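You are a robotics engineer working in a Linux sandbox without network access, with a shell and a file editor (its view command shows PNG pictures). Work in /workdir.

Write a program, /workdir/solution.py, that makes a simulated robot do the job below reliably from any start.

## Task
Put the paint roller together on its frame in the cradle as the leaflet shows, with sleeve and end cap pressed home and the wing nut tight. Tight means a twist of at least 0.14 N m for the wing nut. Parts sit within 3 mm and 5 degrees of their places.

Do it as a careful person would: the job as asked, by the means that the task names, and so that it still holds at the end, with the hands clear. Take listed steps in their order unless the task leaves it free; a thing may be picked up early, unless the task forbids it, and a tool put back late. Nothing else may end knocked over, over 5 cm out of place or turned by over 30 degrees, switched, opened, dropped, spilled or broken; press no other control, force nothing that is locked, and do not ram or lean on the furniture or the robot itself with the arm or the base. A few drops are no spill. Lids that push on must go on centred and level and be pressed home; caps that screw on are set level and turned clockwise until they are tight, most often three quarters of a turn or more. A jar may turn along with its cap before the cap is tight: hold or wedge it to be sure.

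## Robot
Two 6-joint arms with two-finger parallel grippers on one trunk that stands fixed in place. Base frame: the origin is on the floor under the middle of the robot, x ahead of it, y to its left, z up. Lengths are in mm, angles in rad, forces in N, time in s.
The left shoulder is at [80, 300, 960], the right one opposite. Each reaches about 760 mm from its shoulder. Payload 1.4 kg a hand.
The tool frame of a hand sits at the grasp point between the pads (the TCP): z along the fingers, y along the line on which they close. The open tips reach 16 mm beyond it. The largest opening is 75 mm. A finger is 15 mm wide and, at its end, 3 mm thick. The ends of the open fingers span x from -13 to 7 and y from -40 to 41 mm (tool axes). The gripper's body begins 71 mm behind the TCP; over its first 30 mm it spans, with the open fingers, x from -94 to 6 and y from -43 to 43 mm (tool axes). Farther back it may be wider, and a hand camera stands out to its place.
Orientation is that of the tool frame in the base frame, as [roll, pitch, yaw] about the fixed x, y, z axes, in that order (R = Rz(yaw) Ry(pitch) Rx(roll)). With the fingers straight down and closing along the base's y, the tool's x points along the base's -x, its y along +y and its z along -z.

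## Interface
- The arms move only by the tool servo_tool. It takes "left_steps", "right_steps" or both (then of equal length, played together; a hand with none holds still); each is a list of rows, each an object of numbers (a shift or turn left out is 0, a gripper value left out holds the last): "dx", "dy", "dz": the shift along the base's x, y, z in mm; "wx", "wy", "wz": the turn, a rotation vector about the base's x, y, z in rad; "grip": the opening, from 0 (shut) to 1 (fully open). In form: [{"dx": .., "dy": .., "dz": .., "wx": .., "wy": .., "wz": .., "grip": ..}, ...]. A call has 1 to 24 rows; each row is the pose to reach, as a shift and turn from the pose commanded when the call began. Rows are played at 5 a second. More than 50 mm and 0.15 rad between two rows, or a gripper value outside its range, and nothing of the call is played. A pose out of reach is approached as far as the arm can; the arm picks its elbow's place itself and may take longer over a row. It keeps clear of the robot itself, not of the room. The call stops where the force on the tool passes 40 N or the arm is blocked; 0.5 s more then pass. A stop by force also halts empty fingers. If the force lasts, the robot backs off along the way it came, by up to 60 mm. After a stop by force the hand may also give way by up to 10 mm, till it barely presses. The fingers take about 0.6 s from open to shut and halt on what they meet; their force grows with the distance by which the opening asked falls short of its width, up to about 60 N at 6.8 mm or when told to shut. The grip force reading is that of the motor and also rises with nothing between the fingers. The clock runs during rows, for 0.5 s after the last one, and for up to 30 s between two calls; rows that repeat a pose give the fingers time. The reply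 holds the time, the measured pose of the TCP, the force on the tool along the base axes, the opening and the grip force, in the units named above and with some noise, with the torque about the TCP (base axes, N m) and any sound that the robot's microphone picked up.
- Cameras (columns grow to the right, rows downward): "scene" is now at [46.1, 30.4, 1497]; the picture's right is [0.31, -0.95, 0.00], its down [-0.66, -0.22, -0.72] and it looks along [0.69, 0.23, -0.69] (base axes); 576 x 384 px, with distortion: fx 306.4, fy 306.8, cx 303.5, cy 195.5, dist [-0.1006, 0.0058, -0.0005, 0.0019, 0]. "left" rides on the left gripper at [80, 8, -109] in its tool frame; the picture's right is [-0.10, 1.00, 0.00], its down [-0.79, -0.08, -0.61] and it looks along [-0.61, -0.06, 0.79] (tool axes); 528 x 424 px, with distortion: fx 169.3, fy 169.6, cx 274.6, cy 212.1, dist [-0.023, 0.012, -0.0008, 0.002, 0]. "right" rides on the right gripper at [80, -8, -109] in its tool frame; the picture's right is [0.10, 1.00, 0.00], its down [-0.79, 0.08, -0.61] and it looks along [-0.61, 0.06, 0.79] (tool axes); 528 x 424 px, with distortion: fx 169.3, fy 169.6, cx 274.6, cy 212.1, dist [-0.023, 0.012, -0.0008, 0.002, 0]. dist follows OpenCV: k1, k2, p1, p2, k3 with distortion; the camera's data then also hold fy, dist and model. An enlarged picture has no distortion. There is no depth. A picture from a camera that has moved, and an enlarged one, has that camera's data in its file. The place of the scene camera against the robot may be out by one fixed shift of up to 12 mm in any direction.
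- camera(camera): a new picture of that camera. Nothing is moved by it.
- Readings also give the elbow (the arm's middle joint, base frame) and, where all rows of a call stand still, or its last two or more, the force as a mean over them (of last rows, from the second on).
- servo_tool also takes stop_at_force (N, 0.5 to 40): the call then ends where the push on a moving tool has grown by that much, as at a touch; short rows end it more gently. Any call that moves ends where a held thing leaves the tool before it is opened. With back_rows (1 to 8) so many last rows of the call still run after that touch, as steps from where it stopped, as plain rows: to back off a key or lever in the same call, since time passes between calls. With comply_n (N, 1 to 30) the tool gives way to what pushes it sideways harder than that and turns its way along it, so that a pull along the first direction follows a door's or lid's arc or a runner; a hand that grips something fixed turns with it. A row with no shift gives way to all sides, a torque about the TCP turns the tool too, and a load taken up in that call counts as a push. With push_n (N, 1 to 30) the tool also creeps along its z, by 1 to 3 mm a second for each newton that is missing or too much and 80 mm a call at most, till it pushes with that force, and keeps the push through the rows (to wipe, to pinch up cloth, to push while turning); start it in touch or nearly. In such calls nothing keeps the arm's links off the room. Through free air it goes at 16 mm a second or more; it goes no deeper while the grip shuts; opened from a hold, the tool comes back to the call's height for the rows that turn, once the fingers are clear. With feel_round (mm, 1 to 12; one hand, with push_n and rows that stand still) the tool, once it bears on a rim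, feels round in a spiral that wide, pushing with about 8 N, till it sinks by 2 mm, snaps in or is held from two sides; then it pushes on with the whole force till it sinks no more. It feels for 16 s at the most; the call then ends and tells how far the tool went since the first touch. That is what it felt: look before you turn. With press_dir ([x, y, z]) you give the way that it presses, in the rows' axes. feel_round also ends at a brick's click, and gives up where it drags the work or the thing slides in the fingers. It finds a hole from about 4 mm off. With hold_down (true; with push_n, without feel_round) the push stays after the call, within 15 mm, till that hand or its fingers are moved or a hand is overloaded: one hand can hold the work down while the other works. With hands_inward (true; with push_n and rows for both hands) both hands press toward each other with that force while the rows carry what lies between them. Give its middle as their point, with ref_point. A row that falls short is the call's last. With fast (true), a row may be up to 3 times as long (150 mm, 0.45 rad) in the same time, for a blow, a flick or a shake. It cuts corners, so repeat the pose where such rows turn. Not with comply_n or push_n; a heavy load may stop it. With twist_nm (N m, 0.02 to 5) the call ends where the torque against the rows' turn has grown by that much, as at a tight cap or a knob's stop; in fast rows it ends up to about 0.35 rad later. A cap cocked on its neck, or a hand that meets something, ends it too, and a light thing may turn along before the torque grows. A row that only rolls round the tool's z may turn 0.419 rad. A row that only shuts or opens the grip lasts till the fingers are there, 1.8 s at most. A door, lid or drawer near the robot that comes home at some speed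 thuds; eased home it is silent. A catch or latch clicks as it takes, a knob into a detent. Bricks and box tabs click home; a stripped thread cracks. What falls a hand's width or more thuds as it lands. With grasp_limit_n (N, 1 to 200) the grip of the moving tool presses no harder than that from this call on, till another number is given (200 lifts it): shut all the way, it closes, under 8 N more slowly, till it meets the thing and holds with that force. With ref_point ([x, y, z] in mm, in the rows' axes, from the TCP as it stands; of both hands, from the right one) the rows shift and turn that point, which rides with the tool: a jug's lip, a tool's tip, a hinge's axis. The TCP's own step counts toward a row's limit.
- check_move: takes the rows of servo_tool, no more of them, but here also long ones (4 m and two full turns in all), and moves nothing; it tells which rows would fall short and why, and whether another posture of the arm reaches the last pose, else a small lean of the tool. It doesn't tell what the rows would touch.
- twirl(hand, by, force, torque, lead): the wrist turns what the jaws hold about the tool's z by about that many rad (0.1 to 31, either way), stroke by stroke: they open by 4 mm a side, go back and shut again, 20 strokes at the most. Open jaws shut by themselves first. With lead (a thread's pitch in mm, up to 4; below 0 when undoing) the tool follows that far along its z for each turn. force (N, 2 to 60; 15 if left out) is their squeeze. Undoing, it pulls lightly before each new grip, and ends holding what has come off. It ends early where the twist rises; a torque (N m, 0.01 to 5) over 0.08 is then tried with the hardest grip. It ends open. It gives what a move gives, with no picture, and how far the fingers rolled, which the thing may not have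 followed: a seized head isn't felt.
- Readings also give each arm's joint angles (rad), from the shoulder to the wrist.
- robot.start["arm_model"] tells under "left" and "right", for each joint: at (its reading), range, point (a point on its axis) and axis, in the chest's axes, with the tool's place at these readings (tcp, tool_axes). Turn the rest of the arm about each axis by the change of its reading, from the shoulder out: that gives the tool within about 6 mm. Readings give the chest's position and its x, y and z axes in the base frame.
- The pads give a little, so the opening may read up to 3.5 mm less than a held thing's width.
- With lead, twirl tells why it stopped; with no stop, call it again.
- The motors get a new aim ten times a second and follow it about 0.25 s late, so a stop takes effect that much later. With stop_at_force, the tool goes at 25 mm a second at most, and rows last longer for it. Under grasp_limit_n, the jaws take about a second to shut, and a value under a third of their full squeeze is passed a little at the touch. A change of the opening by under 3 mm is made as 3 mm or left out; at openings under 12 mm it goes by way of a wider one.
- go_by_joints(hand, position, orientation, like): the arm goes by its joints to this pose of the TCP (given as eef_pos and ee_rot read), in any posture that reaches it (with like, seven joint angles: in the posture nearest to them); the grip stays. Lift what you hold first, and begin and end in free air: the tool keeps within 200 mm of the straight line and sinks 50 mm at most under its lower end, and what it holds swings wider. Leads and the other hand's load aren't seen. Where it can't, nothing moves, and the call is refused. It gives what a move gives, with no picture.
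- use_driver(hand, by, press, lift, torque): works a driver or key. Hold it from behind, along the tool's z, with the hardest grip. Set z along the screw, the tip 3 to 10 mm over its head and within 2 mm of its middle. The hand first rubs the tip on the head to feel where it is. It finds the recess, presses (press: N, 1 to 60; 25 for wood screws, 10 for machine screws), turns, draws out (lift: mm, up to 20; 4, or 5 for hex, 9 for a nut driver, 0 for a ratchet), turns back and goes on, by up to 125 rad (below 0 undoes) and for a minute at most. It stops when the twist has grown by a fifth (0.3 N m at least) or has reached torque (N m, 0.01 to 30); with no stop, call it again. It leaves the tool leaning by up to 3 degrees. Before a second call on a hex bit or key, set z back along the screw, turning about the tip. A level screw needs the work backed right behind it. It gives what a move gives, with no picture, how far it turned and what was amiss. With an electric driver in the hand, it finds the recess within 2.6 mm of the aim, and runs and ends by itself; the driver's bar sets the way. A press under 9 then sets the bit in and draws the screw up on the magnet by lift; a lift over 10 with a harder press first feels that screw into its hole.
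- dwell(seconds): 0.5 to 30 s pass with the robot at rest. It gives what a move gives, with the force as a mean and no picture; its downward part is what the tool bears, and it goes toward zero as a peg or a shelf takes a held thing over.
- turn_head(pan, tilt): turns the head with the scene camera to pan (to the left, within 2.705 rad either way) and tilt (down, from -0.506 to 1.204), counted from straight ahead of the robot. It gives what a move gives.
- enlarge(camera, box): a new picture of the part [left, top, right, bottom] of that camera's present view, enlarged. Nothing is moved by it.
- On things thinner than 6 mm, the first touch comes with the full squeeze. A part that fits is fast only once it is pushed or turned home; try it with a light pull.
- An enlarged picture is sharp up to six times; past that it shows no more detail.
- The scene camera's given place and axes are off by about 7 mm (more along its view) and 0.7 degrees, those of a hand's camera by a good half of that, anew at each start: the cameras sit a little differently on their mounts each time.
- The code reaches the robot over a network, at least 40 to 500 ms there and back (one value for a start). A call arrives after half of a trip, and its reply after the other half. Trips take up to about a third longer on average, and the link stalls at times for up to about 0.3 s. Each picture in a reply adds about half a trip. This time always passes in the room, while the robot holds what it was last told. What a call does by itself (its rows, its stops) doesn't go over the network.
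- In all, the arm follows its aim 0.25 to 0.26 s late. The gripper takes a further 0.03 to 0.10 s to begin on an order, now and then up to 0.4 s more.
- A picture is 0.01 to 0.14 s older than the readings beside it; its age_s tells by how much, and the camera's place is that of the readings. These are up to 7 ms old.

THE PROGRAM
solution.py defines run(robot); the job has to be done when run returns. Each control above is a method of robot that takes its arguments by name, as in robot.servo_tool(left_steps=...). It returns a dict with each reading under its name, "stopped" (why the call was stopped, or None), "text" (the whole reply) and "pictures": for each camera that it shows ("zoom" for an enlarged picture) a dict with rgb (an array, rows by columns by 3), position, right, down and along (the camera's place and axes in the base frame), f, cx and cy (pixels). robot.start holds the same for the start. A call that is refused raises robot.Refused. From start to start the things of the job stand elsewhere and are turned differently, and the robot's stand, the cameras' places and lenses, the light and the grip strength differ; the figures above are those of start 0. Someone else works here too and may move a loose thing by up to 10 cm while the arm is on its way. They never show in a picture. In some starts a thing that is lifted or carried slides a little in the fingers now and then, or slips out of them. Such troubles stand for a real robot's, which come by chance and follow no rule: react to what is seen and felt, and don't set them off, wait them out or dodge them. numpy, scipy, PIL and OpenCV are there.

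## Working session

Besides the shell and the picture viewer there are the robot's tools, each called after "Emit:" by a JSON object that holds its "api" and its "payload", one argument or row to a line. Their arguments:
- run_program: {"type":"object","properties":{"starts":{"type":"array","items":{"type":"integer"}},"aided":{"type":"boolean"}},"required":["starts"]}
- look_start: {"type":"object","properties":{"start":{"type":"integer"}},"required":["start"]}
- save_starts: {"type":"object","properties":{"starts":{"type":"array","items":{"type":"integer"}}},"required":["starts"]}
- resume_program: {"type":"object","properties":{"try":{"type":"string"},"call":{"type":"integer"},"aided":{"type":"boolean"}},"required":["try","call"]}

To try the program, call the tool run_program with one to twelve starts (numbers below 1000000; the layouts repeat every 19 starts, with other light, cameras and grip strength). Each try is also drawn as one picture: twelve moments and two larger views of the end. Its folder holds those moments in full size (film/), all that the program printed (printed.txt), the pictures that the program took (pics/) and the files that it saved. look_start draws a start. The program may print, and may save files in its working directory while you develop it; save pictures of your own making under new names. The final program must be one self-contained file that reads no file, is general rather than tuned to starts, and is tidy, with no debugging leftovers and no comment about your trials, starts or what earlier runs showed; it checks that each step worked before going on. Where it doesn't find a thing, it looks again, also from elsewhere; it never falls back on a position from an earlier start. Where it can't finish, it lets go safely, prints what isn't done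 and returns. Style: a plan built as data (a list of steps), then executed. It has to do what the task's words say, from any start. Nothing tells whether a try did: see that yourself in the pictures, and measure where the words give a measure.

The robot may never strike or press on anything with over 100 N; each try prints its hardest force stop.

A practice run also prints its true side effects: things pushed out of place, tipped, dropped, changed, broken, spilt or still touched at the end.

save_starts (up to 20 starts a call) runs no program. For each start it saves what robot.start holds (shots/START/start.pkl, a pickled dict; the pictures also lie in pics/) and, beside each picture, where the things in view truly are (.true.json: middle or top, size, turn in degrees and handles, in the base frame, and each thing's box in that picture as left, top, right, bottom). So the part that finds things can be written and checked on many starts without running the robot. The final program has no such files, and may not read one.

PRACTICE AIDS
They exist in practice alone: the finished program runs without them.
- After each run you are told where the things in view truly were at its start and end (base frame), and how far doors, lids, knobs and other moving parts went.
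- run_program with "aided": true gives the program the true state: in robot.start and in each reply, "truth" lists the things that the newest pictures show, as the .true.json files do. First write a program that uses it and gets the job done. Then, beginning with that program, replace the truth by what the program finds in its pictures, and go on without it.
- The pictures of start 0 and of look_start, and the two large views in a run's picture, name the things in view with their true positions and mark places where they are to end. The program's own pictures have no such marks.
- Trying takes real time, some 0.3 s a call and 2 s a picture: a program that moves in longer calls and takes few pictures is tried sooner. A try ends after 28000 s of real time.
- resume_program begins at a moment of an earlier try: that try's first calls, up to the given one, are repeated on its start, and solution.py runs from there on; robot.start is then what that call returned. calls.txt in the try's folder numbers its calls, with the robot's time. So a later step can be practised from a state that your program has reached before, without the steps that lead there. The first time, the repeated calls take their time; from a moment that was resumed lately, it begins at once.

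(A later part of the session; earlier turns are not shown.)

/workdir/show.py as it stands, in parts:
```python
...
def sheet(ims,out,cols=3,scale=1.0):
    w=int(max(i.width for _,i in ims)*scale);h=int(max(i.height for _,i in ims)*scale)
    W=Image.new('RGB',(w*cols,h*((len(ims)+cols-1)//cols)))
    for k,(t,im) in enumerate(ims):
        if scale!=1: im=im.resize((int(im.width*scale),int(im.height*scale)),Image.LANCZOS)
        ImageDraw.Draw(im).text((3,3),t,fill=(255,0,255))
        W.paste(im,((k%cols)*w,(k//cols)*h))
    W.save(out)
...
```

```bash
cd /workdir && cat src/p8_skills.py
```

```text
# --------------------------------------------------------------------------------------- moving

def travel(world, hand, goal, width=None):
    """Goes clear of everything to joint readings."""
    if world.arms[hand].leeway(goal) < 0:
        raise Trouble(f"a place is out of the {hand} arm's reach")
    world.arms[hand].synchronise()
    world.arms[hand].follow(route(world, hand, goal, width), width=width)


def steer(world, hand, T, pace=0.25):
    """Moves the tool along a straight line to pose T."""
    arm, start = world.arms[hand], world.place(hand)
    step = offset(start, T)
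    path = world.joints(hand, np.array([start @ nudge(share * step) for share in np.linspace(0, 1, 7)[1:]]))
    if arm.leeway(path).min() < -0.05:
        raise Trouble(f"a place is out of the {hand} arm's reach")
    arm.follow(path, pace)


def rise(world, hand, height, pace=0.4):
    steer(world, hand, pose(Z * height) @ world.place(hand), pace)


def withdraw(world, hand):
    """Raises a hand that is close to things, as far as it can go straight up or till it is clear."""
    arm = world.arms[hand]
    if world.table is not None:
        heights = np.arange(0, 200, 10)
        qs = world.joints(hand, lifted(world.place(hand), heights))
        qs = qs[:max(1, np.argmin(np.r_[arm.leeway(qs) > 0.02, False]))]
        height = heights[np.argmax(np.minimum(clearance(world, hand, qs), 35))]
        if height:
            rise(world, hand, height)


def nod(world, hand, height, pace=0.1):
    """Raises or lowers the tool by the shoulder alone, which keeps it on a truer line than all joints would."""
    arm = world.arms[hand]
    arm.follow([arm.q + np.eye(6)[1] * height / arm.jacobian(arm.q, 0 * Z)[2, 1]], pace, rest=2)


def home(arm):
    return arm.solve(pose((230, 1.07 * arm.base[1], 1010), lean(0, 20 * DEG)))


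def park(world):
    """Takes the hands out of the scene camera's view of the table, the nearer one first."""
    for hand in sorted(HANDS, key=lambda hand: world.place(hand)[0, 3]):
        arm = world.arms[hand]
        if norm(arm.q - home(arm)) > 0.1:
            travel(world, hand, home(arm))


def watch(world, hand, point, across=None, choice=0):
    """Brings a hand's camera to a view of a point; tells whether there is one."""
    views = vantages(world, hand, point, across)
    if len(views) > choice:
        travel(world, hand, views[choice], None if world.children(hand) else Arm.OPENING)
    return len(views) > choice


def approach(world, hand, T, width, point):
    """Takes a tool to pose T near the axle, and the other hand to watch a point from the side.

    Gives the cameras that have the work in view.
    """
    goal, helper = world.joints(hand, T), world.arms[other(hand)]
    if clearance(world, hand, [goal], width, ["axle", "cradle", *PARTS])[0] < 40:
        travel(world, other(hand), home(helper))
    travel(world, hand, goal, width)
    if not watch(world, other(hand), point, unit(T[:3, 2] * [1, 1, 0])):
        return [hand, "scene"]
    world.look(other(hand), "cradle")
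    return [hand, other(hand)]


# --------------------------------------------------------------------------------------- seeing

def corners(world, name):
    return apply(world.place(name), world.solid(name).corners)


def stack(world):
    return ["axle", *world.children("axle")]


def survey(world):
    """Confirms or finds anew each part that should be loose on the table."""
    park(world)
    loose = [name for name in PARTS if world.parents.get(name) is None]
    picture = world.shoot("scene", box(*world.table.T, [TABLE]), 0)
    for name in loose:
        if name in world.values and world.see(picture, name, least=0.5) is False and not world.look("scene", name):
            world.forget(name)
    return find_parts(world, picture, loose)


def see_held(world, picture, name):
    """Fits a part that is in a hand, where it may have slid."""
    hand, pads = world.parents[name], pose(R=world.values[name][:3, :3].T)
    about = inv(world.values[name])[:3, 3]
    pads[:3, 3] = about
    if picture.camera == hand:
        world.loosen(name, [0.3, 0.1, 0.3, 0.003, 0.006, 0.003], pads)
    found = world.see(picture, name)
    if found is False and picture.camera == hand:
        return world.see(picture, name, [(hand, world.values[name], [7, 1, 7, 0.06, 0.25, 0.06], about)])
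    return found


def see_stack(world, picture, but=None):
    """Fits the axle and the parts on it: first as a whole, which is hard to mistake, then one by one."""
    found = world.see(picture, "stack", [("axle", np.eye(4), [0.8, 0.8, 0.5, 0.008, 0.008, 0], 150 * Z)], 0.35)
    world.forget("stack")
    for thing in stack(world)[::-1] if found else ():
        if thing != but:
            world.see(picture, thing)
    return found


def look_at_work(world, cameras, name, low=AXLE_TOP - 45):
    """Looks at a part together with the axle and what is on it, from a height up."""
    for camera in cameras:
        points = np.vstack([corners(world, name), apply(world.place("axle"), box((-9, 9), (-9, 9), (low, low + 45)))])
        picture = world.shoot(camera, points)
        see_stack(world, picture)
        if world.parents[name] in HANDS and not see_held(world, picture, name) and camera == world.parents[name]:
            raise Trouble(f"the {name} isn't seen in the hand")


def jolt(world):
    """Allows for the frame's having shifted in the cradle under a touch, and the parts on their axle."""
    world.loosen("axle", [0.4, 0.8, 0.1, 0.008, 0.004, 0], pose(Z * 20))
    for name in world.children("axle"):
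        T = world.values[name]
        centred = pose(Z * T[2, 3], swing(T[:3, 2], Z) @ T[:3, :3])
        world.put(name, "axle", centred, [0.6, 0.6, 0.5, 0.012, 0.012, 0.1 * PARTS[name].winged])


def on_axle(world, name):
    """A part's pose against the axle: how far its lower face is off the axis, its height, and its lean."""
    T = world.between("axle", name)[0]
    return norm(T[:2, 3]), T[2, 3], angle(T[:3, 2], Z)


# ------------------------------------------------------------------------------------- handling

def holding(world, name):
    """Whether the fingers stand as far apart as they would on a part."""
    grasp = world.grasps[name]
    return 0.4 * grasp.hold.width < world.arms[grasp.hand].width < 2 * PARTS[name].radius + 3


def check_hold(world, name):
    hand = world.parents[name]
    if not holding(world, name) or not see_held(world, world.shoot(hand, corners(world, name)), name):
        raise Trouble(f"the {name} isn't seen in the hand")


def pick(world, name, grasp, place):
    """Takes a part that stands at a pose on the table, and lifts it."""
    hand, hold, arm = grasp.hand, grasp.hold, world.arms[grasp.hand]
    spin, tolerance = inv(world.place(name)) @ place, np.array([1.6, 1.6, 1.2, 0.025, 0.025, 0.05])

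    def goal(tool, height=0):
        return pose(Z * height) @ world.place(name) @ spin @ tool

    def close_in(tool, height):
        steer(world, hand, goal(tool, height))
        for _ in range(3):
            if world.look(hand, name) is False:
                raise Trouble(f"the {name} has moved")
            if arm.miss(world.joints(hand, goal(tool)), 11 * Z, tolerance) < 1.3:
                break
            arm.settle(world.joints(hand, goal(tool)), 11 * Z, tolerance)

    travel(world, hand, world.joints(hand, goal(grasp.before, HOVER)), hold.opening)
    if not world.look(hand, name):
        raise Trouble(f"the {name} isn't where it was")
    close_in(grasp.before, 8)
    if hold.entry:
        close_in(grasp.tool, 0)
    arm.grip(PARTS[name].squeeze)
    world.grasps[name] = grasp
    if not holding(world, name) or arm.width < hold.width - 6 and hold.plain:
        raise Trouble(f"the fingers missed the {name}")
    spread = [2.5, 0.7, 2.5, 0.03, 0.06, 0.03] if hold.plain else [3, 3, 3, 0.15, 0.15, 0.15]
    world.put(name, hand, inv(grasp.tool), spread, hold.point)
    rise(world, hand, HOVER)
    check_hold(world, name)


def let_go(world, hand, width, height):
    """Opens the fingers and draws them up and away."""
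    world.arms[hand].fingers(width, rows=3)
    rise(world, hand, height)


def set_down(world, name, stage):
    """Puts a held part on the table at a pose, to be taken anew."""
    hand = world.parents[name]

    def goal(height):
        return pose(Z * height) @ stage @ inv(world.values[name])

    travel(world, hand, world.joints(hand, goal(HOVER)))
    world.look(hand, "cradle")
    see_held(world, world.shoot(hand, corners(world, name)), name)
    steer(world, hand, goal(6))
    world.arms[hand].settle(world.joints(hand, goal(5)), 11 * Z, [5, 5, 3, 0.03, 0.03, 0.1])
    nod(world, hand, -14)
    world.forget(name)
    let_go(world, hand, world.grasps[name].hold.opening, HOVER)


def put_back(world, name):
    """Sets a held part down in the open, in whichever way its grasp allows."""
    grasp = world.grasps[name]
    for puts in stagings(world, name):
        if grasp in puts:
            return set_down(world, name, puts[grasp][1])
    raise Trouble(f"there is no place to put the {name}")


def align(world, name, cameras, heading, height, tolerance):
    """Brings the middle of a held part's lower face to a height over the axle, looking after each move."""
    hand = world.parents[name]
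    for _ in range(7):
        look_at_work(world, cameras, name, PARTS[name].mouth - 45)
        goal = world.joints(hand, world.place("axle") @ pose(Z * height, rot(Z * heading)) @ inv(world.values[name]))
        if world.arms[hand].miss(goal, world.values[name][:3, 3], tolerance) < 1.2:
            return
        world.arms[hand].settle(goal, world.values[name][:3, 3], tolerance)


def started(world, name):
    """Whether a held part has come far enough onto the axle to be let go."""
    part = PARTS[name]
    off, height, _ = on_axle(world, name)
    if part.winged:
        return off < 1.5 and height < AXLE_TOP
    return off < 3 and height < (AXLE_TOP - 5 if part.mouth == AXLE_TOP else part.mouth + 1)


def thread(world, name):
    """Brings a held part over the axle, starts it there, and lowers it as far as the hand can go."""
    hand, part = world.parents[name], PARTS[name]
    way = mounting(world, name, world.grasps[name])
    if way is None:
        raise Trouble(f"the hold on the {name} doesn't suit the axle")
    _, heading, low = way

    def goal(height):
        return world.place("axle") @ pose(Z * height, rot(Z * heading)) @ inv(world.values[name])

    cameras = approach(world, hand, goal(AXLE_TOP + 30), None, apply(world.place("axle"), Z * part.mouth))
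    look_at_work(world, cameras, name, COLLAR)
    tolerance = np.array([0.7, 0.7, 2, 0.017, 0.017, 0.08]) * (1 if part.mouth == AXLE_TOP else 1.5)
    steer(world, hand, goal(part.mouth + 8))
    for _ in range(4):
        align(world, name, cameras, heading, part.mouth + 4, tolerance)
        nod(world, hand, -20)
        jolt(world)
        look_at_work(world, cameras, name, part.mouth - 45)
        if started(world, name):
            break
        nod(world, hand, part.mouth + 5 - on_axle(world, name)[1])
    else:
        raise Trouble(f"the {name} doesn't go on")
    if part.mouth == AXLE_TOP and not part.winged:
        steer(world, hand, goal(max(low, part.seat + part.snug) + 1), 0.15)
    return cameras


def leave(world, name):
    """Lets go of a part on the axle and takes the hand up, clear of the axle."""
    hand, part = world.parents[name], PARTS[name]
    T = world.between("axle", name)[0]
    height = T[2, 3] if part.winged else part.seat + part.snug
    world.put(name, "axle", pose(Z * height, swing(T[:3, 2], Z) @ T[:3, :3]), [1, 1, 3, 0.02, 0.02, 0.2 * part.winged])
    let_go(world, hand, part.width + 14, TABLE + AXLE_TOP + 45 - world.place(hand)[2, 3])


def measure(world, name, cameras):
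    """Finds a part on the axle; gives its height above its seat, or None if it isn't seen there."""
    part, seen = PARTS[name], False
    guesses = [("axle", pose(Z * height, rot(Z * yaw)), [0.6, 0.6, 4, 0.02, 0.02, 0.15 * part.winged])
               for height in np.arange(part.seat, AXLE_TOP + 5, 10) for yaw in np.arange(0, 180 if part.winged else 1, 15) * DEG]
    span = box(*[(-part.radius, part.radius)] * 2, (part.seat - 25, max(part.seat + part.height + 10, AXLE_TOP)))
    jolt(world)
    for camera in cameras:
        picture = world.shoot(camera, apply(world.place("axle"), span))
        if see_stack(world, picture, name) is not False or not part.winged:
            seen = world.see(picture, name, [None] if seen else guesses, 0.5) or seen
    return on_axle(world, name)[1] - part.seat if seen else None


def touch(world, name, width):
    """Sets two fingertips, this far apart, lightly on top of a part on the axle; gives the hand and the cameras."""
    def top():
        return apply(world.place(name), Z * PARTS[name].height)

    def goal(height):
        return pose(top() + Z * height, T[:3, :3]) @ pose(-TIP)

    hand, T = poking(world, top(), width, [name])
    arm, tolerance = world.arms[hand], np.array([1.2, 1.2, 2, 0.02, 0.02, 0.06])
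    cameras = approach(world, hand, goal(45), width, top())
    look_at_work(world, cameras, name)
    steer(world, hand, goal(8))
    for _ in range(4):
        look_at_work(world, cameras, name)
        if arm.miss(world.joints(hand, goal(4)), TIP, tolerance) < 1.3:
            break
        arm.settle(world.joints(hand, goal(4)), TIP, tolerance)
    nod(world, hand, top()[2] - apply(world.place(hand), TIP)[2] - 6)
    return hand, cameras


def find_nut(world, hand):
    """Finds the wing nut on the axle; gives its height above its seat."""
    for camera in (hand, hand, "scene"):
        height = measure(world, NUT, [camera])
        if height is not None:
            return height
        world.loosen(hand + " offset", np.full(6, 0.005))
    world.forget(NUT)
    raise Trouble(f"the {NUT} isn't seen on the axle")


def sweep(world, hand, tilt, heading):
    """Swings the fingers round the wing nut to a heading."""
    headings = np.linspace(yaw_of(world.between("axle", hand)[0]), heading, 10)[1:]
    path = world.joints(hand, np.array([spanner(world, heading, tilt) for heading in headings]))
    world.arms[hand].follow(path, 0.9)


def stroke(world, hand, tilt, start, end, squeeze):
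    """Grips the wing nut at a heading, turns the hand to another and lets go.  The squeeze limits the twist.

    Gives the twist at the end, how far the nut has turned, and its height above its seat.
    """
    arm, before, half = world.arms[hand], yaw_of(world.values[NUT]), (start - end) / 2
    sweep(world, hand, tilt, start)
    arm.settle(world.joints(hand, spanner(world, start, tilt)), 4 * Z, [4, 3, 4, 0.1, 0.1, 0.15], tries=4)
    arm.grip(squeeze)
    with contextlib.suppress(Stopped):
        sweep(world, hand, tilt, end)
    twist = arm.twist
    arm.fingers(SPAN)
    height = find_nut(world, hand)
    return twist, half + wrap(before - yaw_of(world.values[NUT]) - half, np.pi), height
```

```bash
cd /workdir && cat src/p9_job.py; ls runs | tail -40; ls start0 start0/pics
```

```text
# ------------------------------------------------------------------------------------------ job

TIGHT = 0.3     # N m as read: the twist asked for, and the joints' friction with a margin


def get_ready(world):
    """Lifts the hands out of the way and finds the cradle, the table and the leaflet."""
    for arm in world.arms.values():
        T = arm.tool(arm.q)
        arm.follow([arm.solve(pose((*T[:2, 3], 1000), lean(0, 20 * DEG))), home(arm)])
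        arm.synchronise()
    for pan, tilt in ((0, 0.92), (0.15, 0.85), (-0.15, 1), (0.5, 0.8), (-0.5, 0.8)):
        picture = world.turn_head(pan, tilt)
        if find_cradle(world, picture):
            find_table(world, picture)
            if find_leaflet(world, picture):
                return
    raise Trouble("the cradle or the leaflet isn't seen")


def calibrate(world, hand):
    """Learns an arm's errors from how its camera sees its fingers and the cradle."""
    world.see(world.shoot(hand, apply(world.place(hand), box((0, 5), (-40, 40), (-25, 16)))), hand)
    seen = 0
    for across in (X, Y, unit(X + Y), unit(X - Y)):
        if seen < 2 and watch(world, hand, apply(world.place("cradle"), (0, -50, 110)), across):
            picture = world.shoot(hand, np.vstack([corners(world, "cradle"), corners(world, "axle")]), 25)
            seen += bool(world.see(picture, "cradle") and world.see(picture, "axle"))
    park(world)
    if not seen:
        raise Trouble(f"the {hand} camera doesn't see the cradle")


def locate(world, name):
    """Finds a part that isn't mounted: on the table, else on the axle, else from above with the hands' cameras."""
    survey(world)
    if name in world.values or measure(world, name, ["scene"]) is not None:
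        return
    for x, y in ((90, -80), (60, 150), (-130, 60), (-120, -220), (60, -280), (-80, 330)):
        point = apply(world.place("axle"), (x, y, 0))
        for hand in sorted(HANDS, key=lambda hand: norm(world.arms[hand].base - point)):
            if watch(world, hand, point):
                picture = world.shoot(hand)
                world.see(picture, "cradle")
                found = find_parts(world, picture, [name], patience=4)
                park(world)
                if found:
                    return
    raise Trouble(f"the {name} isn't seen")


def move_aside(world, name):
    """Sets a part down in the open."""
    takes = reaches(world, name, world.place(name))
    grasp, stage = choose(world, name, takes, aside=True)
    pick(world, name, grasp, takes[grasp][1])
    set_down(world, name, stage)


def make_room(world):
    """Moves into the open each part that the growing roller would put out of reach."""
    for turn_, name in enumerate(PARTS):
        with contextlib.suppress(Trouble):
            if name not in world.values:
                locate(world, name)
        if world.parents.get(name, "axle") is None:
            with world.supposing():
                for earlier in list(PARTS)[:turn_]:
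                    world.put(earlier, "axle", pose(Z * PARTS[earlier].seat), np.zeros(6))
                later = ease(world, name)
            if later < 0.2 and ease(world, name) > later + 0.1:
                move_aside(world, name)
                survey(world)


def fetch(world, name):
    """Takes up a part with a hold that suits the axle, after clearing its way or setting it down anew if need be."""
    for _ in range(5):
        locate(world, name)
        if world.parents[name] == "axle":
            return
        takes = reaches(world, name, world.place(name))
        if not takes:
            move_aside(world, in_the_way(world, name))
            continue
        grasp, stage = choose(world, name, takes)
        pick(world, name, grasp, takes[grasp][1])
        if stage is None:
            return
        set_down(world, name, stage)
    raise Trouble(f"no hold on the {name} suits the axle")


def mount(world, name):
    """Puts a part on the axle."""
    cameras = []
    if world.parents.get(name) != "axle":
        fetch(world, name)
    if world.parents[name] in HANDS:
        cameras = thread(world, name)[1:]
        leave(world, name)
    height = measure(world, name, cameras + ["scene"])
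    if height is None:
        world.forget(name)
    if height is None or height > PARTS[name].snug + 3:
        raise Trouble(f"the {name} isn't down on the axle")


def press(world, name, width):
    """Presses a part home with two fingertips, this far apart, harder each time till it is seen to be down."""
    hand, cameras = touch(world, name, width)
    for force in (16, 22, 28, 34):
        world.arms[hand].push(-force * Z, TIP)
        height = measure(world, name, cameras[::-1])
        if height is None or height < 1:
            break
        nod(world, hand, TABLE + PARTS[name].seat + PARTS[name].height + height - apply(world.place(hand), TIP)[2] - 5)
    rise(world, hand, TABLE + AXLE_TOP + 45 - world.place(hand)[2, 3])
    height = measure(world, name, cameras)
    if height is None or height > 1.5:
        raise Trouble(f"the {name} isn't home")


def tighten(world):
    """Runs the wing nut down by quarter turns, held by its tips and by its sides in turn, and makes it tight."""
    if world.parents.get(NUT) != "axle":
        mount(world, NUT)
    hand, tilt, low, high = swivel(world)
    middle = spanner(world, (low + high) / 2, tilt)
    travel(world, other(hand), home(world.arms[other(hand)]))
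    travel(world, hand, world.joints(hand, pose(Z * 45) @ middle), SPAN)
    find_nut(world, hand)
    steer(world, hand, spanner(world, (low + high) / 2, tilt))
    down = False
    for _ in range(70):
        yaw = yaw_of(world.values[NUT])
        if down:
            # Fingers that close at a slant to the wings bear on them squarely, and can't slip off.
            starts = np.linspace(low + 25 * DEG, high, 30)
            slants = (yaw + 90 * DEG - starts) % np.pi
            best = np.argmin(np.abs(slants - 40 * DEG) + 0.2 * np.abs(starts - (low + high) / 2))
            start, squeeze = starts[best], 20 if slants[best] < 60 * DEG else 40
            end = start - np.clip(90 * DEG - slants[best], 10 * DEG, 25 * DEG)
        else:
            start, squeeze = high - (high - yaw) % (90 * DEG), 15
            end = max(high - (100 if abs(wrap(start - yaw, np.pi)) < 0.1 else 115) * DEG, low)
        twist, turned, height = stroke(world, hand, tilt, start, end, squeeze)
        if down and twist > TIGHT and turned < 8 * DEG:
            rise(world, hand, 50)
            return
        down = height < 1.5 and (twist > TIGHT or turned < max(start - end - 35 * DEG, (start - end) / 2))
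    raise Trouble(f"the {NUT} doesn't come tight")


def inspect(world):
    """Takes the hands clear and sees that the parts which show are at their places."""
    park(world)
    for name in ("hub", "sleeve", "end cap", "bush", NUT):
        height = measure(world, name, ["scene"])
        if height is not None and abs(height) > 3:
            raise Trouble(f"the {name} is {height:.0f} mm off its place")


def recover(world):
    """Leaves a held part on the axle or on the table, and takes the empty hands into the open."""
    for hand, arm in world.arms.items():
        for name in world.children(hand):
            arm.grip(PARTS[name].squeeze)
            if not holding(world, name):
                world.forget(name)
            elif started(world, name):
                leave(world, name)
            else:
                withdraw(world, hand)
                put_back(world, name)
        if arm.squeeze > 3:
            arm.fingers(arm.width + 16, rows=3)
        withdraw(world, hand)
    park(world)


PLAN = [
    (get_ready,),
    (calibrate, "left"),
    (calibrate, "right"),
    (make_room,),
    (mount, "hub"),
    (mount, "spacer tube"),
    (mount, "sleeve"),
    (press, "sleeve", 42),
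    (mount, "end cap"),
    (press, "end cap", 24),
    (mount, "bush"),
    (mount, NUT),
    (tighten,),
    (inspect,),
]


def execute(world, plan, attempts=5):
    """Does the steps in their order, each anew after a mishap.  Gives those that aren't done."""
    for done, (step, *details) in enumerate(plan):
        for _ in range(attempts):
            try:
                step(world, *details)
                break
            except (Trouble, world.robot.Refused) as trouble:
                print(f"{step.__name__}: {trouble}")
            for _ in range(attempts):
                with contextlib.suppress(Trouble, world.robot.Refused):
                    recover(world)
                    break
        else:
            return plan[done:]
    return []


def run(robot):
    undone = execute(World(robot), PLAN)
    for step, *details in undone:
        print("Not done:", step.__name__, *details[:1])
    if not undone:
        print("The roller is assembled and its wing nut is tight.")
012_start2
012_start4
012_start8
013_start8
014_start8
015_start8
016_start1
016_start17
016_start2
016_start3
016_start4
016_start7
016_start8
017_start4
018_start8
019_start4
020_start8
021_start4
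022_start8
023_start8
024_start19
024_start20
024_start21
024_start22
024_start24
024_start28
024_start29
024_start30
024_start31
024_start32
024_start33
024_start34
025_start30
026_start31
027_start30
028_start31
029_start31
030_start30
031_start30
032_start34
start0:
pics

start0/pics:
000_left.json
000_left.png
000_right.json
000_right.png
000_scene.json
000_scene.png
```

View /workdir/start0/pics/000_scene.png

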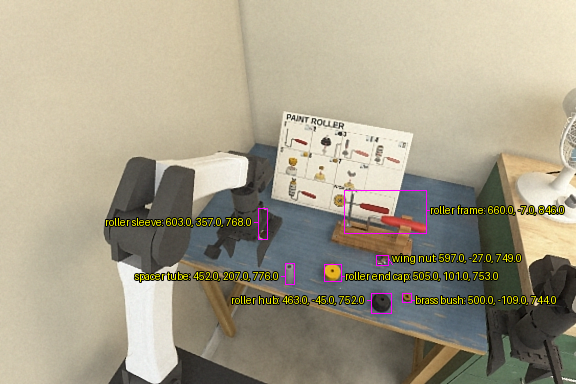

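```bash
cd /workdir && for r in 025_start30 026_start31 027_start30 028_start31 029_start31 030_start30 031_start30 032_start34; do echo == $r; grep -v unseen runs/$r/notes.txt | cut -c1-200 | grep -E '###|STOP|SOUND|TROUBLE' | head -40; done; ls runs/031_start30 v | head -80
```

```text
== 025_start30
[249 t358] ### before cap 1.28 sleeve 0.52 hub 0.28 handz 964.41 F [5.3, -1.8, 0.4] w 64.40
[263 t369] ### gripped cap 1.15 sleeve 0.23 hub -0.02 handz 921.53 F [0.4, 0.0, 0.8] w 44.60
[269 t373] ### up cap 1.06 sleeve 114.16 hub 109.02 handz 922.23 F [-0.4, 0.3, -0.7] w 44.60
[275 t377] ### up cap 13.25 sleeve 0.26 hub -0.81 handz 922.34 F [1.7, -1.1, -0.9] w 44.60
[281 t381] ### up cap 1.54 sleeve 114.52 hub 109.07 handz 923.26 F [3.4, -1.2, 0.1] w 44.60
[287 t385] ### down cap 12.41 sleeve 0.28 hub -0.68 handz 921.72 F [1.2, -0.8, 0.2] w 44.60
[293 t388] ### down cap 0.59 sleeve -0.72 hub -0.79 handz 922.23 F [-0.2, 0.0, 1.2] w 44.60
[299 t392] ### down cap -0.10 sleeve -0.96 hub -0.89 handz 921.66 F [0.0, -0.1, 1.8] w 44.60
[305 t396] ### down cap -0.21 sleeve -0.92 hub -0.58 handz 921.67 F [-0.9, -0.5, 1.7] w 44.60
[311 t400] ### down cap 0.00 sleeve 112.82 hub 108.15 handz 921.75 F [-0.4, -0.1, 2.6] w 44.60
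[317 t404] ### open cap None sleeve 0.12 hub -0.25 handz 922.15 F [1.1, -0.6, 0.5] w 61.70
[323 t408] ### away cap 1.05 sleeve 0.27 hub 0.39 handz 968.38 F [-0.3, 1.5, -1.4] w 61.70
[349 t429] ### before cap 0.38 sleeve -0.14 hub 0.51 handz 963.51 F [3.5, -2.6, 0.5] w 63.70
[365 t442] ### gripped cap 0.26 sleeve -0.42 hub 0.34 handz 921.03 F [-0.5, -1.0, 0.7] w 44.60
[371 t446] ### up cap 0.38 sleeve -0.55 hub 0.51 handz 921.51 F [1.4, -0.7, 0.0] w 44.60
[377 t450] ### up cap 0.60 sleeve -0.68 hub 0.21 handz 921.55 F [-0.1, -0.5, -1.8] w 44.60
[385 t457] ### away cap 0.32 sleeve -0.25 hub 99.54 handz 964.33 F [-0.7, 0.3, -0.9] w 61.70
== 026_start31
[275 t431] ### before cap 1.94 sleeve 0.40 hub 0.33 handz 969.17 F [4.2, 3.5, 1.0] w 63.80
[310 t473] ### gripped cap 1.86 sleeve -0.18 hub 0.05 handz 924.02 F [0.8, 0.7, 0.8] w 45.10
[316 t478] ### up cap 1.70 sleeve -0.21 hub -0.04 handz 924.57 F [1.3, 0.8, -0.4] w 45.10
[322 t483] ### up cap 2.27 sleeve -0.09 hub 0.03 handz 924.55 F [1.4, 0.9, 0.0] w 45.10
[328 t488] ### up cap 2.71 sleeve 117.02 hub 114.24 handz 925.00 F [0.9, 0.6, -1.4] w 45.10
[334 t493] ### down cap 12.86 sleeve 0.06 hub 0.26 handz 922.73 F [-2.4, -4.0, 1.1] w 45.10
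[340 t498] ### down cap 2.04 sleeve 115.95 hub 108.49 handz 924.08 F [-2.2, -3.1, 0.4] w 45.10
[346 t502] ### down cap None sleeve 0.22 hub 0.21 handz 923.84 F [-4.1, -4.4, -0.1] w 45.10
[352 t507] ### down cap 2.11 sleeve 116.07 hub 108.72 handz 924.41 F [-4.4, -4.5, -0.3] w 45.10
[358 t512] ### down cap 14.41 sleeve 0.11 hub -0.07 handz 923.78 F [-3.6, -3.3, 1.1] w 45.10
[364 t516] ### open cap 2.15 sleeve -0.08 hub 0.04 handz 924.15 F [0.1, -1.0, -0.8] w 61.90
[370 t522] ### away cap 1.92 sleeve 0.27 hub 0.17 handz 979.60 F [-4.1, -2.9, -2.7] w 61.90
[402 t569] ### before cap 0.41 sleeve 0.24 hub 0.47 handz 976.44 F [-3.1, -3.4, -0.8] w 64.10
[416 t583] ### gripped cap 0.30 sleeve 113.98 hub 107.98 handz 922.09 F [-1.8, -1.4, -0.2] w 45.10
[422 t588] ### up cap None sleeve 0.00 hub 0.47 handz 922.61 F [-0.6, 0.2, -0.5] w 45.10
[428 t593] ### up cap 0.68 sleeve 114.48 hub 108.26 handz 923.17 F [-1.7, -1.4, -0.9] w 45.10
[436 t601] ### away cap 12.38 sleeve -0.53 hub 0.09 handz 979.16 F [-4.0, -3.5, -1.8] w 61.90
== 027_start30
[244 t357] ### threaded cap 14.90 sleeve 0.39 handz 933.68 F [4.7, -1.7, 0.6] w 44.60
[247 t360] ### down cap 11.68 sleeve 1.33 handz 930.62 F [-1.1, 0.2, 0.9] w 44.60
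[250 t363] ### down cap 10.30 sleeve 0.92 handz 929.27 F [-0.9, 0.5, 0.6] w 44.60
[253 t366] ### down cap 8.94 sleeve 0.99 handz 927.87 F [-1.2, 0.6, 0.6] w 44.60
[256 t369] ### down cap 7.55 sleeve 0.86 handz 926.47 F [-2.0, 0.6, 1.2] w 44.60
[259 t372] ### down cap 5.23 sleeve 1.02 handz 924.22 F [-1.0, 1.1, 1.2] w 44.60
[263 t376] ### left cap 1.30 sleeve 1.07 handz 963.42 F [0.1, 0.5, -1.2] w 60.40
[283 t394] ### before cap -0.04 sleeve -0.11 handz 956.01 F [1.3, 0.4, -0.9] w 64.40
[296 t406] ### gripped cap 0.38 sleeve 0.52 handz 922.41 F [0.1, 0.7, 0.1] w 44.20
[299 t408] ### pull 4 cap 5.50 sleeve 0.35 handz 927.44 F [-1.4, -0.1, -2.0] w 44.20
[303 t411] ### away cap 0.37 sleeve 0.33 handz 975.18 F [-1.2, -0.1, -0.5] w 62.40
== 028_start31
[357 t541] TROUBLE the end cap isn't seen in the hand
== 029_start31
[273 t440] ### before end cap 1.73 sleeve 0.08 hub -0.02 handz 976.92 F [-2.5, 1.7, -0.7] w 68.90
[286 t455] ### gripped end cap 2.01 sleeve 0.40 hub 0.62 handz 924.73 F [0.4, 1.1, 0.6] w 44.20
[289 t458] ### pull end cap 4 end cap 3.98 sleeve 0.71 hub 1.04 handz 926.58 F [-0.3, 1.6, -3.1] w 44.20
[293 t462] ### pull end cap 8 end cap 3.98 sleeve 0.54 hub 0.70 handz 937.19 F [-4.0, 2.1, -3.9] w 44.20
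[297 t466] ### away end cap 1.78 sleeve 0.10 hub 0.29 handz 993.07 F [-0.4, 0.6, -0.9] w 68.30
[328 t504] STOP stopped in row 5 (left hand): the arm was blocked (hand on something outside); the commanded pose is now the measured one
[340 t515] ### before end cap 1.44 sleeve -0.29 hub -0.12 handz 972.63 F [3.3, -1.5, 0.4] w 68.00
[353 t530] ### gripped end cap 1.53 sleeve -0.19 hub 0.25 handz 924.10 F [-0.7, -0.6, 0.6] w 44.20
[356 t533] ### pull end cap 4 end cap 3.83 sleeve 2.16 hub 2.89 handz 926.45 F [-1.0, 0.7, -3.1] w 44.20
[360 t537] ### pull end cap 8 end cap 11.67 sleeve 9.44 hub 9.44 handz 934.19 F [-2.9, 2.8, -4.8] w 44.20
[364 t541] ### away end cap 11.67 sleeve 9.44 hub 9.44 handz 996.66 F [-0.2, 0.0, -1.0] w 68.00
== 030_start30
[205 t304] ### before end cap -149.74 sleeve 0.41 hub -0.09 handz 957.81 F [2.9, -0.4, -0.7] w 74.90
[216 t316] ### gripped end cap -150.29 sleeve 0.56 hub 0.02 handz 862.58 F [-0.1, -0.1, -0.4] w 55.40
[219 t318] ### pull sleeve 4 end cap -150.04 sleeve 3.17 hub 2.67 handz 865.19 F [-1.1, 0.8, -4.1] w 55.40
[224 t323] ### away end cap -150.41 sleeve 0.21 hub -0.32 handz 959.18 F [0.2, 0.5, -2.6] w 74.90
[239 t337] ### touch end cap -149.11 sleeve 0.20 hub -0.38 handz 920.85 F [-2.6, 0.7, 2.2] w 41.90
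[242 t340] ### pushed end cap -149.58 sleeve 0.04 hub 0.46 handz 920.33 F [-3.4, 0.9, -0.7] w 41.90
[243 t342] STOP stopped in row 5 (left hand): the arm was blocked (hand on something outside); the commanded pose is now the measured one
[245 t342] ### pushed end cap -148.94 sleeve -0.41 hub 0.13 handz 919.77 F [-1.1, 0.1, 2.3] w 41.90
[290 t400] ### threaded end cap 16.50 sleeve 0.44 hub 0.80 handz 936.31 F [4.4, -1.7, 0.8] w 44.20
[293 t403] ### down end cap 13.32 sleeve 0.22 hub 0.64 handz 933.00 F [-3.7, 0.5, 0.4] w 44.20
[296 t406] ### down end cap 12.73 sleeve 0.10 hub 0.54 handz 932.46 F [-0.3, 0.7, 0.9] w 44.20
[299 t409] ### down end cap 12.13 sleeve 0.01 hub 0.48 handz 931.92 F [-0.7, 0.7, 1.4] w 44.20
[302 t412] ### down end cap 11.60 sleeve -0.10 hub 0.39 handz 931.42 F [-1.1, -0.6, 1.3] w 44.20
[305 t416] ### down end cap 11.17 sleeve -0.13 hub 0.38 handz 930.97 F [0.7, 0.2, 1.2] w 44.20
[309 t419] ### left end cap 11.17 sleeve -1.37 hub -0.61 handz 975.46 F [-3.8, 1.4, -1.3] w 60.40
== 031_start30
[252 t364] ### touch end cap 0.58 sleeve 0.02 hub -0.32 handz 933.43 F [-1.3, 0.4, 0.0] w 24.40
[255 t367] ### pushed 16 end cap 0.01 sleeve -0.51 hub -0.13 handz 931.23 F [-1.0, 0.7, 1.0] w 24.40
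[259 t371] ### pushed 22 end cap -0.43 sleeve -0.83 hub -0.29 handz 930.96 F [-2.4, 1.6, -0.1] w 24.40
[261 t374] STOP stopped in row 5 (left hand): the arm was blocked (hand on something outside); the commanded pose is now the measured one
[263 t374] ### pushed 28 end cap -0.21 sleeve -0.66 hub -0.15 handz 931.03 F [0.4, 0.4, 3.0] w 24.40
[265 t378] STOP stopped in row 4 (left hand): the arm was blocked (hand on something outside); the commanded pose is now the measured one
[267 t378] ### pushed 34 end cap 0.01 sleeve -0.45 hub 0.14 handz 931.37 F [-0.2, -0.9, 2.6] w 24.40
[275 t386] ### before end cap 0.31 sleeve 0.05 hub 0.74 handz 951.99 F [0.1, 0.6, -1.3] w 67.70
[286 t395] ### gripped end cap -0.17 sleeve -0.49 hub -0.01 handz 920.30 F [-0.2, 0.6, -0.2] w 44.60
[289 t397] ### pull end cap 4 end cap 1.59 sleeve -0.05 hub 0.22 handz 922.35 F [-0.8, 1.0, -1.8] w 44.60
[293 t400] ### pull end cap 6 end cap 7.24 sleeve -0.34 hub 0.27 handz 927.90 F [-4.2, 1.5, -2.9] w 44.60
[297 t404] ### away end cap 0.26 sleeve 0.09 hub 0.34 handz 983.22 F [-0.2, 0.4, -1.5] w 67.70
[311 t416] ### touch end cap 0.38 sleeve -0.20 hub 0.45 handz 935.08 F [-0.6, 0.4, 1.8] w 23.80
[312 t418] STOP stopped in row 5 (left hand): the arm was blocked (hand on something outside); the commanded pose is now the measured one
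[314 t418] ### pushed 34 end cap 0.20 sleeve -0.12 hub 0.39 handz 931.46 F [-0.9, 0.3, 2.5] w 23.80
[316 t422] STOP stopped in row 4 (left hand): the arm was blocked (hand on something outside); the commanded pose is now the measured one
[318 t422] ### pushed 34 end cap 0.31 sleeve -0.07 hub 0.56 handz 931.49 F [-2.0, 0.3, 2.3] w 23.80
[326 t430] ### before end cap 0.20 sleeve -0.13 hub 0.60 handz 951.92 F [0.4, 0.6, -1.7] w 67.70
[336 t438] ### gripped end cap 0.14 sleeve -0.21 hub 0.24 handz 920.88 F [-0.2, 0.5, 0.3] w 44.60
[339 t439] ### pull end cap 4 end cap 2.50 sleeve 0.17 hub 0.41 handz 923.27 F [-0.9, 0.2, -2.0] w 44.60
[343 t442] ### pull end cap 6 end cap 4.89 sleeve -0.29 hub 0.32 handz 925.62 F [-2.7, 1.7, -4.0] w 44.60
[347 t446] ### away end cap 0.23 sleeve -0.11 hub 0.27 handz 991.64 F [0.0, 0.7, -2.3] w 67.70
== 032_start34
[432 t588] ### touch end cap 0.27 sleeve 0.14 hub 0.46 handz 931.36 F [-3.8, -1.7, 0.6] w 25.40
[435 t591] ### pushed 16 end cap 0.38 sleeve 0.46 hub 0.56 handz 943.72 F [-4.7, -2.2, -1.0] w 25.40
[439 t596] ### pushed 22 end cap -0.27 sleeve -0.37 hub 0.05 handz 931.84 F [4.9, 2.0, 1.8] w 25.40
[441 t600] STOP stopped in row 5 (right hand): the arm was blocked (hand on something outside); the commanded pose is now the measured one
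[443 t600] ### pushed 28 end cap -0.12 sleeve -0.24 hub 0.21 handz 931.01 F [-0.1, -0.4, 1.7] w 25.40
[445 t604] STOP stopped in row 5 (right hand): the arm was blocked (hand on something outside); the commanded pose is now the measured one
[447 t604] ### pushed 34 end cap -0.21 sleeve -0.55 hub -0.00 handz 931.00 F [-3.3, -0.3, 0.9] w 25.40
runs/031_start30:
calls.txt
film
film.png
log.pkl
notes.txt
pics
printed.txt
solution.py

v:
a.txt
all0.png
all1.png
m1.png
m2.png
m3.png
plane1.png
plane2.png
s.txt
```

```bash
cd /workdir && ls runs | head -40; ls pics | head; ls old; for s in 19 20 21 22 28 29 30 31 32 33 34; do echo == $s; grep -E '> (mount|press|leave)|measure =' runs/024_start$s/notes.txt | sed -E 's/^\[[0-9]+ t[0-9]+\] +//' | tr '\n' ' ' | sed 's/measure = //g; s/> leave ([a-z ]*)//g' | cut -c1-420; echo; done
```

```text
002_start2
003_start2
004_start2
005_start2
006_start16
006_start2
007_start16
007_start17
007_start2
008_start16
008_start17
008_start18
008_start2
009_start0
009_start1
009_start12
009_start3
009_start4
009_start5
010_start0
010_start1
010_start10
010_start12
010_start13
010_start14
010_start3
010_start4
010_start5
010_start6
010_start7
010_start8
011_start1
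011_start13
011_start14
012_start2
012_start4
012_start8
013_start8
014_start8
015_start8
a2.py
a3.py
ba.py
ba_out.pkl
base2.py
base_exp.py
e1.py
e2.py
e3.py
e4.py
e5.py
explib.py
fit_err.py
kin.py
src_0610
src_0630
t1.py
t2.py
t3.py
t4.py
== 19
> mount (hub)  -1.34 > mount (spacer tube)  -0.50 > mount (sleeve) > mount (sleeve)  9.84 > press (sleeve,42) -0.73 0.05 > mount (end cap) 

== 20
> mount (hub)  -0.42 > mount (spacer tube)  -0.24 > mount (sleeve)  9.98 > press (sleeve,42) 5.13 2.03 0.86 75.15 > press (sleeve,42) 0.61 1.63 > press (sleeve,42) -0.06 -0.06 > mount (end cap)  0.31 > press (end cap,24) > press (end cap,24) 

== 21
> mount (hub)  -0.15 > mount (spacer tube)  -0.30 > mount (sleeve)  9.34 > press (sleeve,42) -0.02 0.14 > mount (end cap)  0.70 > press (end cap,24) 0.27 0.37 > mount (bush) 

== 22
> mount (hub)  -0.24 > mount (spacer tube)  -0.04 > mount (sleeve)  9.35 > press (sleeve,42) 0.18 -0.04 > mount (end cap)  1.51 > press (end cap,24) 1.43 1.40 1.43 1.65 > press (end cap,24) 1.47 1.31 0.51 1.46 > mount (bush)  1.52 > mount (wing nut) > mount (wing nut) 

== 28
> mount (hub)  0.01 > mount (spacer tube)  -0.18 > mount (sleeve)  9.93 > press (sleeve,42) 0.74 0.73 > mount (end cap)  1.11 > press (end cap,24) 0.25 0.28 > mount (bush) > mount (bush)  0.37 > mount (wing nut)  7.34 -0.21 -0.87 -0.05 8.67 -0.17 -0.95 -0.19 8.66 -0.36 -1.08 -0.15 8.62 -0.50 -1.18 -0.33 8.54 -0.61 -1.34 -0.34 8.57 

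== 29
> mount (hub)  0.02 > mount (spacer tube)  -0.06 > mount (sleeve) > mount (sleeve)  9.99 > press (sleeve,42) 0.29 0.29 > mount (end cap)  1.66 > press (end cap,24) 1.33 1.32 1.34 1.08 1.46 > mount (bush) > mount (bush)  1.64 > mount (wing nut) > mount (wing nut)  7.02 -1.26 -1.31 0.35 10.09 -1.08 -1.29 0.37 9.37 -1.06 -1.34 0.30 9.48 -1.09 -1.25 0.26 9.41 -1.17 -1.30 0.23 9.43 

== 30
> mount (hub) > mount (hub)  0.07 > mount (spacer tube)  0.14 > mount (sleeve)  9.96 > press (sleeve,42) 0.87 0.66 > mount (end cap)  1.25 > press (end cap,24) 0.41 0.42 > mount (bush)  0.37 > mount (wing nut)  7.50 -0.35 -0.86 0.44 9.30 -0.60 -0.93 0.54 9.09 -0.56 -0.92 0.53 9.07 -0.68 -0.92 -0.09 9.01 -0.78 -1.02 0.05 -0.10 

== 31
> mount (hub)  -0.25 > mount (spacer tube)  -0.15 > mount (sleeve)  9.57 > press (sleeve,42) 0.79 0.76 > mount (end cap)  1.89 > press (end cap,24) 1.41 1.29 1.42 1.48 1.53 > press (end cap,24) 1.52 1.40 1.38 1.26 1.53 > press (end cap,24) 1.27 1.23 1.27 1.12 1.48 > mount (bush) > mount (bush) > mount (bush) > mount (bush) > mount (bush) 

== 32
> mount (hub)  -0.56 > mount (spacer tube)  -0.28 > mount (sleeve)  9.73 > press (sleeve,42) -0.01 0.31 > mount (end cap)  1.52 > press (end cap,24) 1.42 1.57 1.47 1.57 > press (end cap,24) 1.18 1.21 1.29 1.18 > press (end cap,24) 1.28 1.26 1.21 1.13 > press (end cap,24) 1.46 1.54 1.45 1.22 1.59 > press (end cap,24) 1.45 1.30 1.32 1.28 1.54 

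== 33
> mount (hub)  0.26 > mount (spacer tube)  0.05 > mount (sleeve)  9.94 > press (sleeve,42) -0.26 0.21 > mount (end cap)  1.49 > press (end cap,24) 1.51 1.37 1.55 1.44 1.49 > mount (bush)  1.58 > mount (wing nut) > mount (wing nut) > mount (wing nut) > mount (wing nut) > mount (wing nut) 

== 34
> mount (hub)  -0.51 > mount (spacer tube)  -0.20 > mount (sleeve)  9.90 > press (sleeve,42) -0.00 0.35 > mount (end cap)  0.19 > press (end cap,24) 0.30 0.43 > mount (bush)  0.36 > mount (wing nut) > mount (wing nut) > mount (wing nut) > mount (wing nut) > mount (wing nut) 
```

```bash
cd /workdir && cat shots/0/*.true.json 2>/dev/null | head -c 1500; ls shots/0 shots/0/pics; ls runs/001*/pics | head -30
```

```text
shots/0:
pics
start.pkl

shots/0/pics:
000_left.json
000_left.png
000_left.true.json
000_right.json
000_right.png
000_right.true.json
000_scene.json
000_scene.png
000_scene.true.jsonls: cannot access 'runs/001*/pics': No such file or directory
```

```bash
cd /workdir && cat shots/0/pics/000_scene.true.json | head -c 2500; echo; ls runs/002_start2 runs/002_start2/pics | head -40; cat runs/024_start31/printed.txt | head -30
```

```text
{"time_s": 0.0, "things": [{"name": "roller hub", "centre": [463.0, -45.0, 752.0], "size": [50.0, 48.0, 24.0], "yaw": -159.0, "tilt": 0, "foot_top_z": [740.0, 764.0], "box": [371, 293, 391, 313]}, {"name": "spacer tube", "centre": [452.0, 207.0, 776.0], "size": [22.0, 21.0, 72.0], "yaw": 96.0, "tilt": 0, "foot_top_z": [740.0, 811.0], "box": [285, 263, 294, 284]}, {"name": "brass bush", "centre": [500.0, -109.0, 744.0], "size": [22.0, 21.0, 9.0], "yaw": 44.0, "tilt": 0, "foot_top_z": [740.0, 749.0], "box": [402, 293, 411, 302]}, {"name": "roller sleeve", "centre": [603.0, 357.0, 768.0], "size": [56.0, 56.0, 100.0], "yaw": 129.0,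 "tilt": 90, "foot_top_z": [740.0, 796.0], "box": [258, 208, 267, 239]}, {"name": "roller end cap", "centre": [505.0, 101.0, 753.0], "size": [46.0, 44.0, 26.0], "yaw": -31.0, "tilt": 0, "foot_top_z": [740.0, 766.0], "box": [324, 264, 341, 281]}, {"name": "wing nut", "centre": [597.0, -27.0, 749.0], "size": [40.0, 17.0, 21.0], "yaw": 149.0, "tilt": 90, "foot_top_z": [740.0, 757.0], "box": [376, 255, 388, 265]}, {"name": "paint stirring stick", "centre": [548.0, -590.0, 912.0], "size": [240.0, 20.0, 5.0], "yaw": -93.0, "tilt": 0, "foot_top_z": [910.0, 915.0]}, {"name": "roller frame", "centre": [660.0, -7.0, 846.0], "size": [226.0, 27.0, 176.0], "yaw": -90.0, "tilt": 0, "foot_top_z": [758.0, 934.0], "box": [344, 190, 426, 233]}]}
runs/002_start2:
pics

runs/002_start2/pics:
000_left.json
000_left.png
000_right.json
000_right.png
000_scene.json
000_scene.png
press: the end cap isn't home
press: the end cap isn't home
mount: no hand can get at the bush
mount: no hand can get at the bush
mount: no hand can get at the bush
mount: no hand can get at the bush
mount: no hand can get at the bush
Not done: mount bush
Not done: mount wing nut
Not done: tighten
Not done: inspect
calls 385 pics 165 clock 595.5 real 966
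```

```bash
cd /workdir && for r in 003_start2 004_start2 005_start2 006_start2; do echo $r; ls runs/$r/pics | grep png | head -12 | tr '\n' ' '; echo; done; ls pics; python3 - <<'E'
from PIL import Image
import glob
from show import sheet
ims=[(p.split('/')[-1],Image.open(p).convert('RGB')) for p in sorted(glob.glob('runs/003_start2/pics/*.png'))[:12]]
sheet(ims,'v/m1.png',4,0.5)
E
```

```text
003_start2
000_left.png 000_right.png 000_scene.png 001_zoom.png 002_zoom.png 003_zoom.png 004_zoom.png 005_zoom.png 006_zoom.png 007_zoom.png 008_zoom.png 009_zoom.png 
004_start2
000_left.png 000_right.png 000_scene.png 004_scene.png 007_zoom.png 009_left.png 011_zoom.png 012_left.png 015_zoom.png 016_left.png 018_zoom.png 019_left.png 
005_start2
000_left.png 000_right.png 000_scene.png 
006_start2
000_left.png 000_right.png 000_scene.png 003_zoom.png 004_zoom.png 005_zoom.png 006_zoom.png 007_zoom.png 008_zoom.png 011_left.png 013_left.png 016_left.png 
```

View /workdir/v/m1.png

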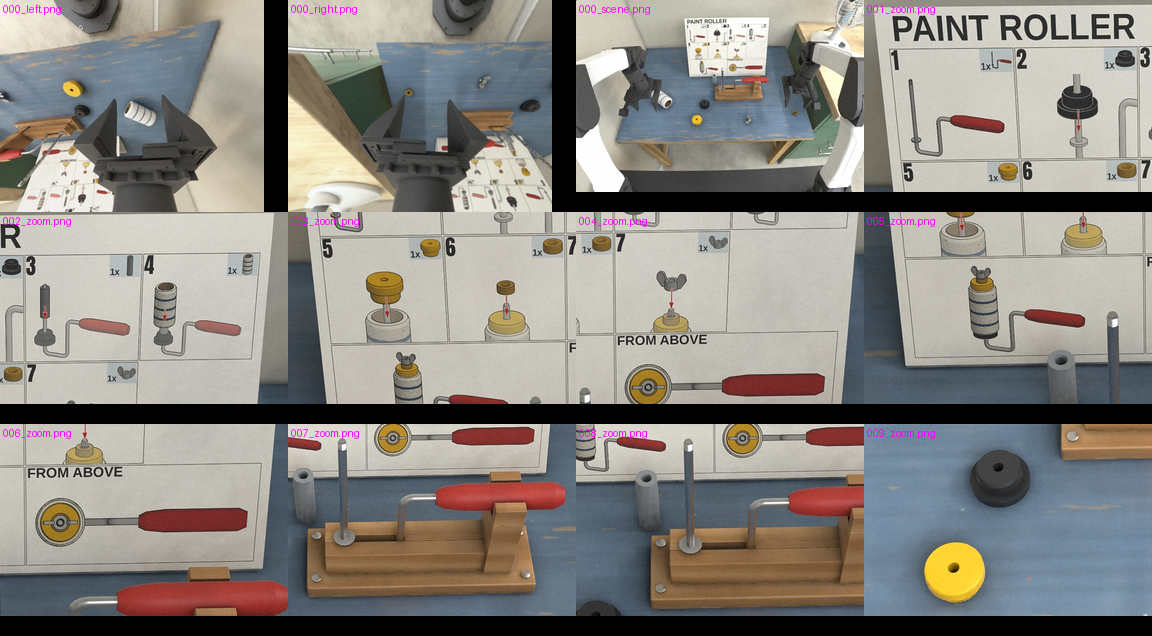

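```bash
cd /workdir && python3 - <<'E'
from PIL import Image
from show import sheet
a=Image.open('runs/003_start2/pics/003_zoom.png').convert('RGB'); b=Image.open('runs/003_start2/pics/002_zoom.png').convert('RGB')
print(a.size)
ims=[('',a.crop((120,100,300,280)).resize((540,540),Image.LANCZOS)),('',a.crop((350,100,530,280)).resize((540,540),Image.LANCZOS))]
sheet(ims,'v/m1.png',2,1)
E
python3 show.py 'runs/024_start3[01]' 'press end cap (left|right)' v/m2.png 4 0.6 -4: x
```

```text
(576, 384)
```

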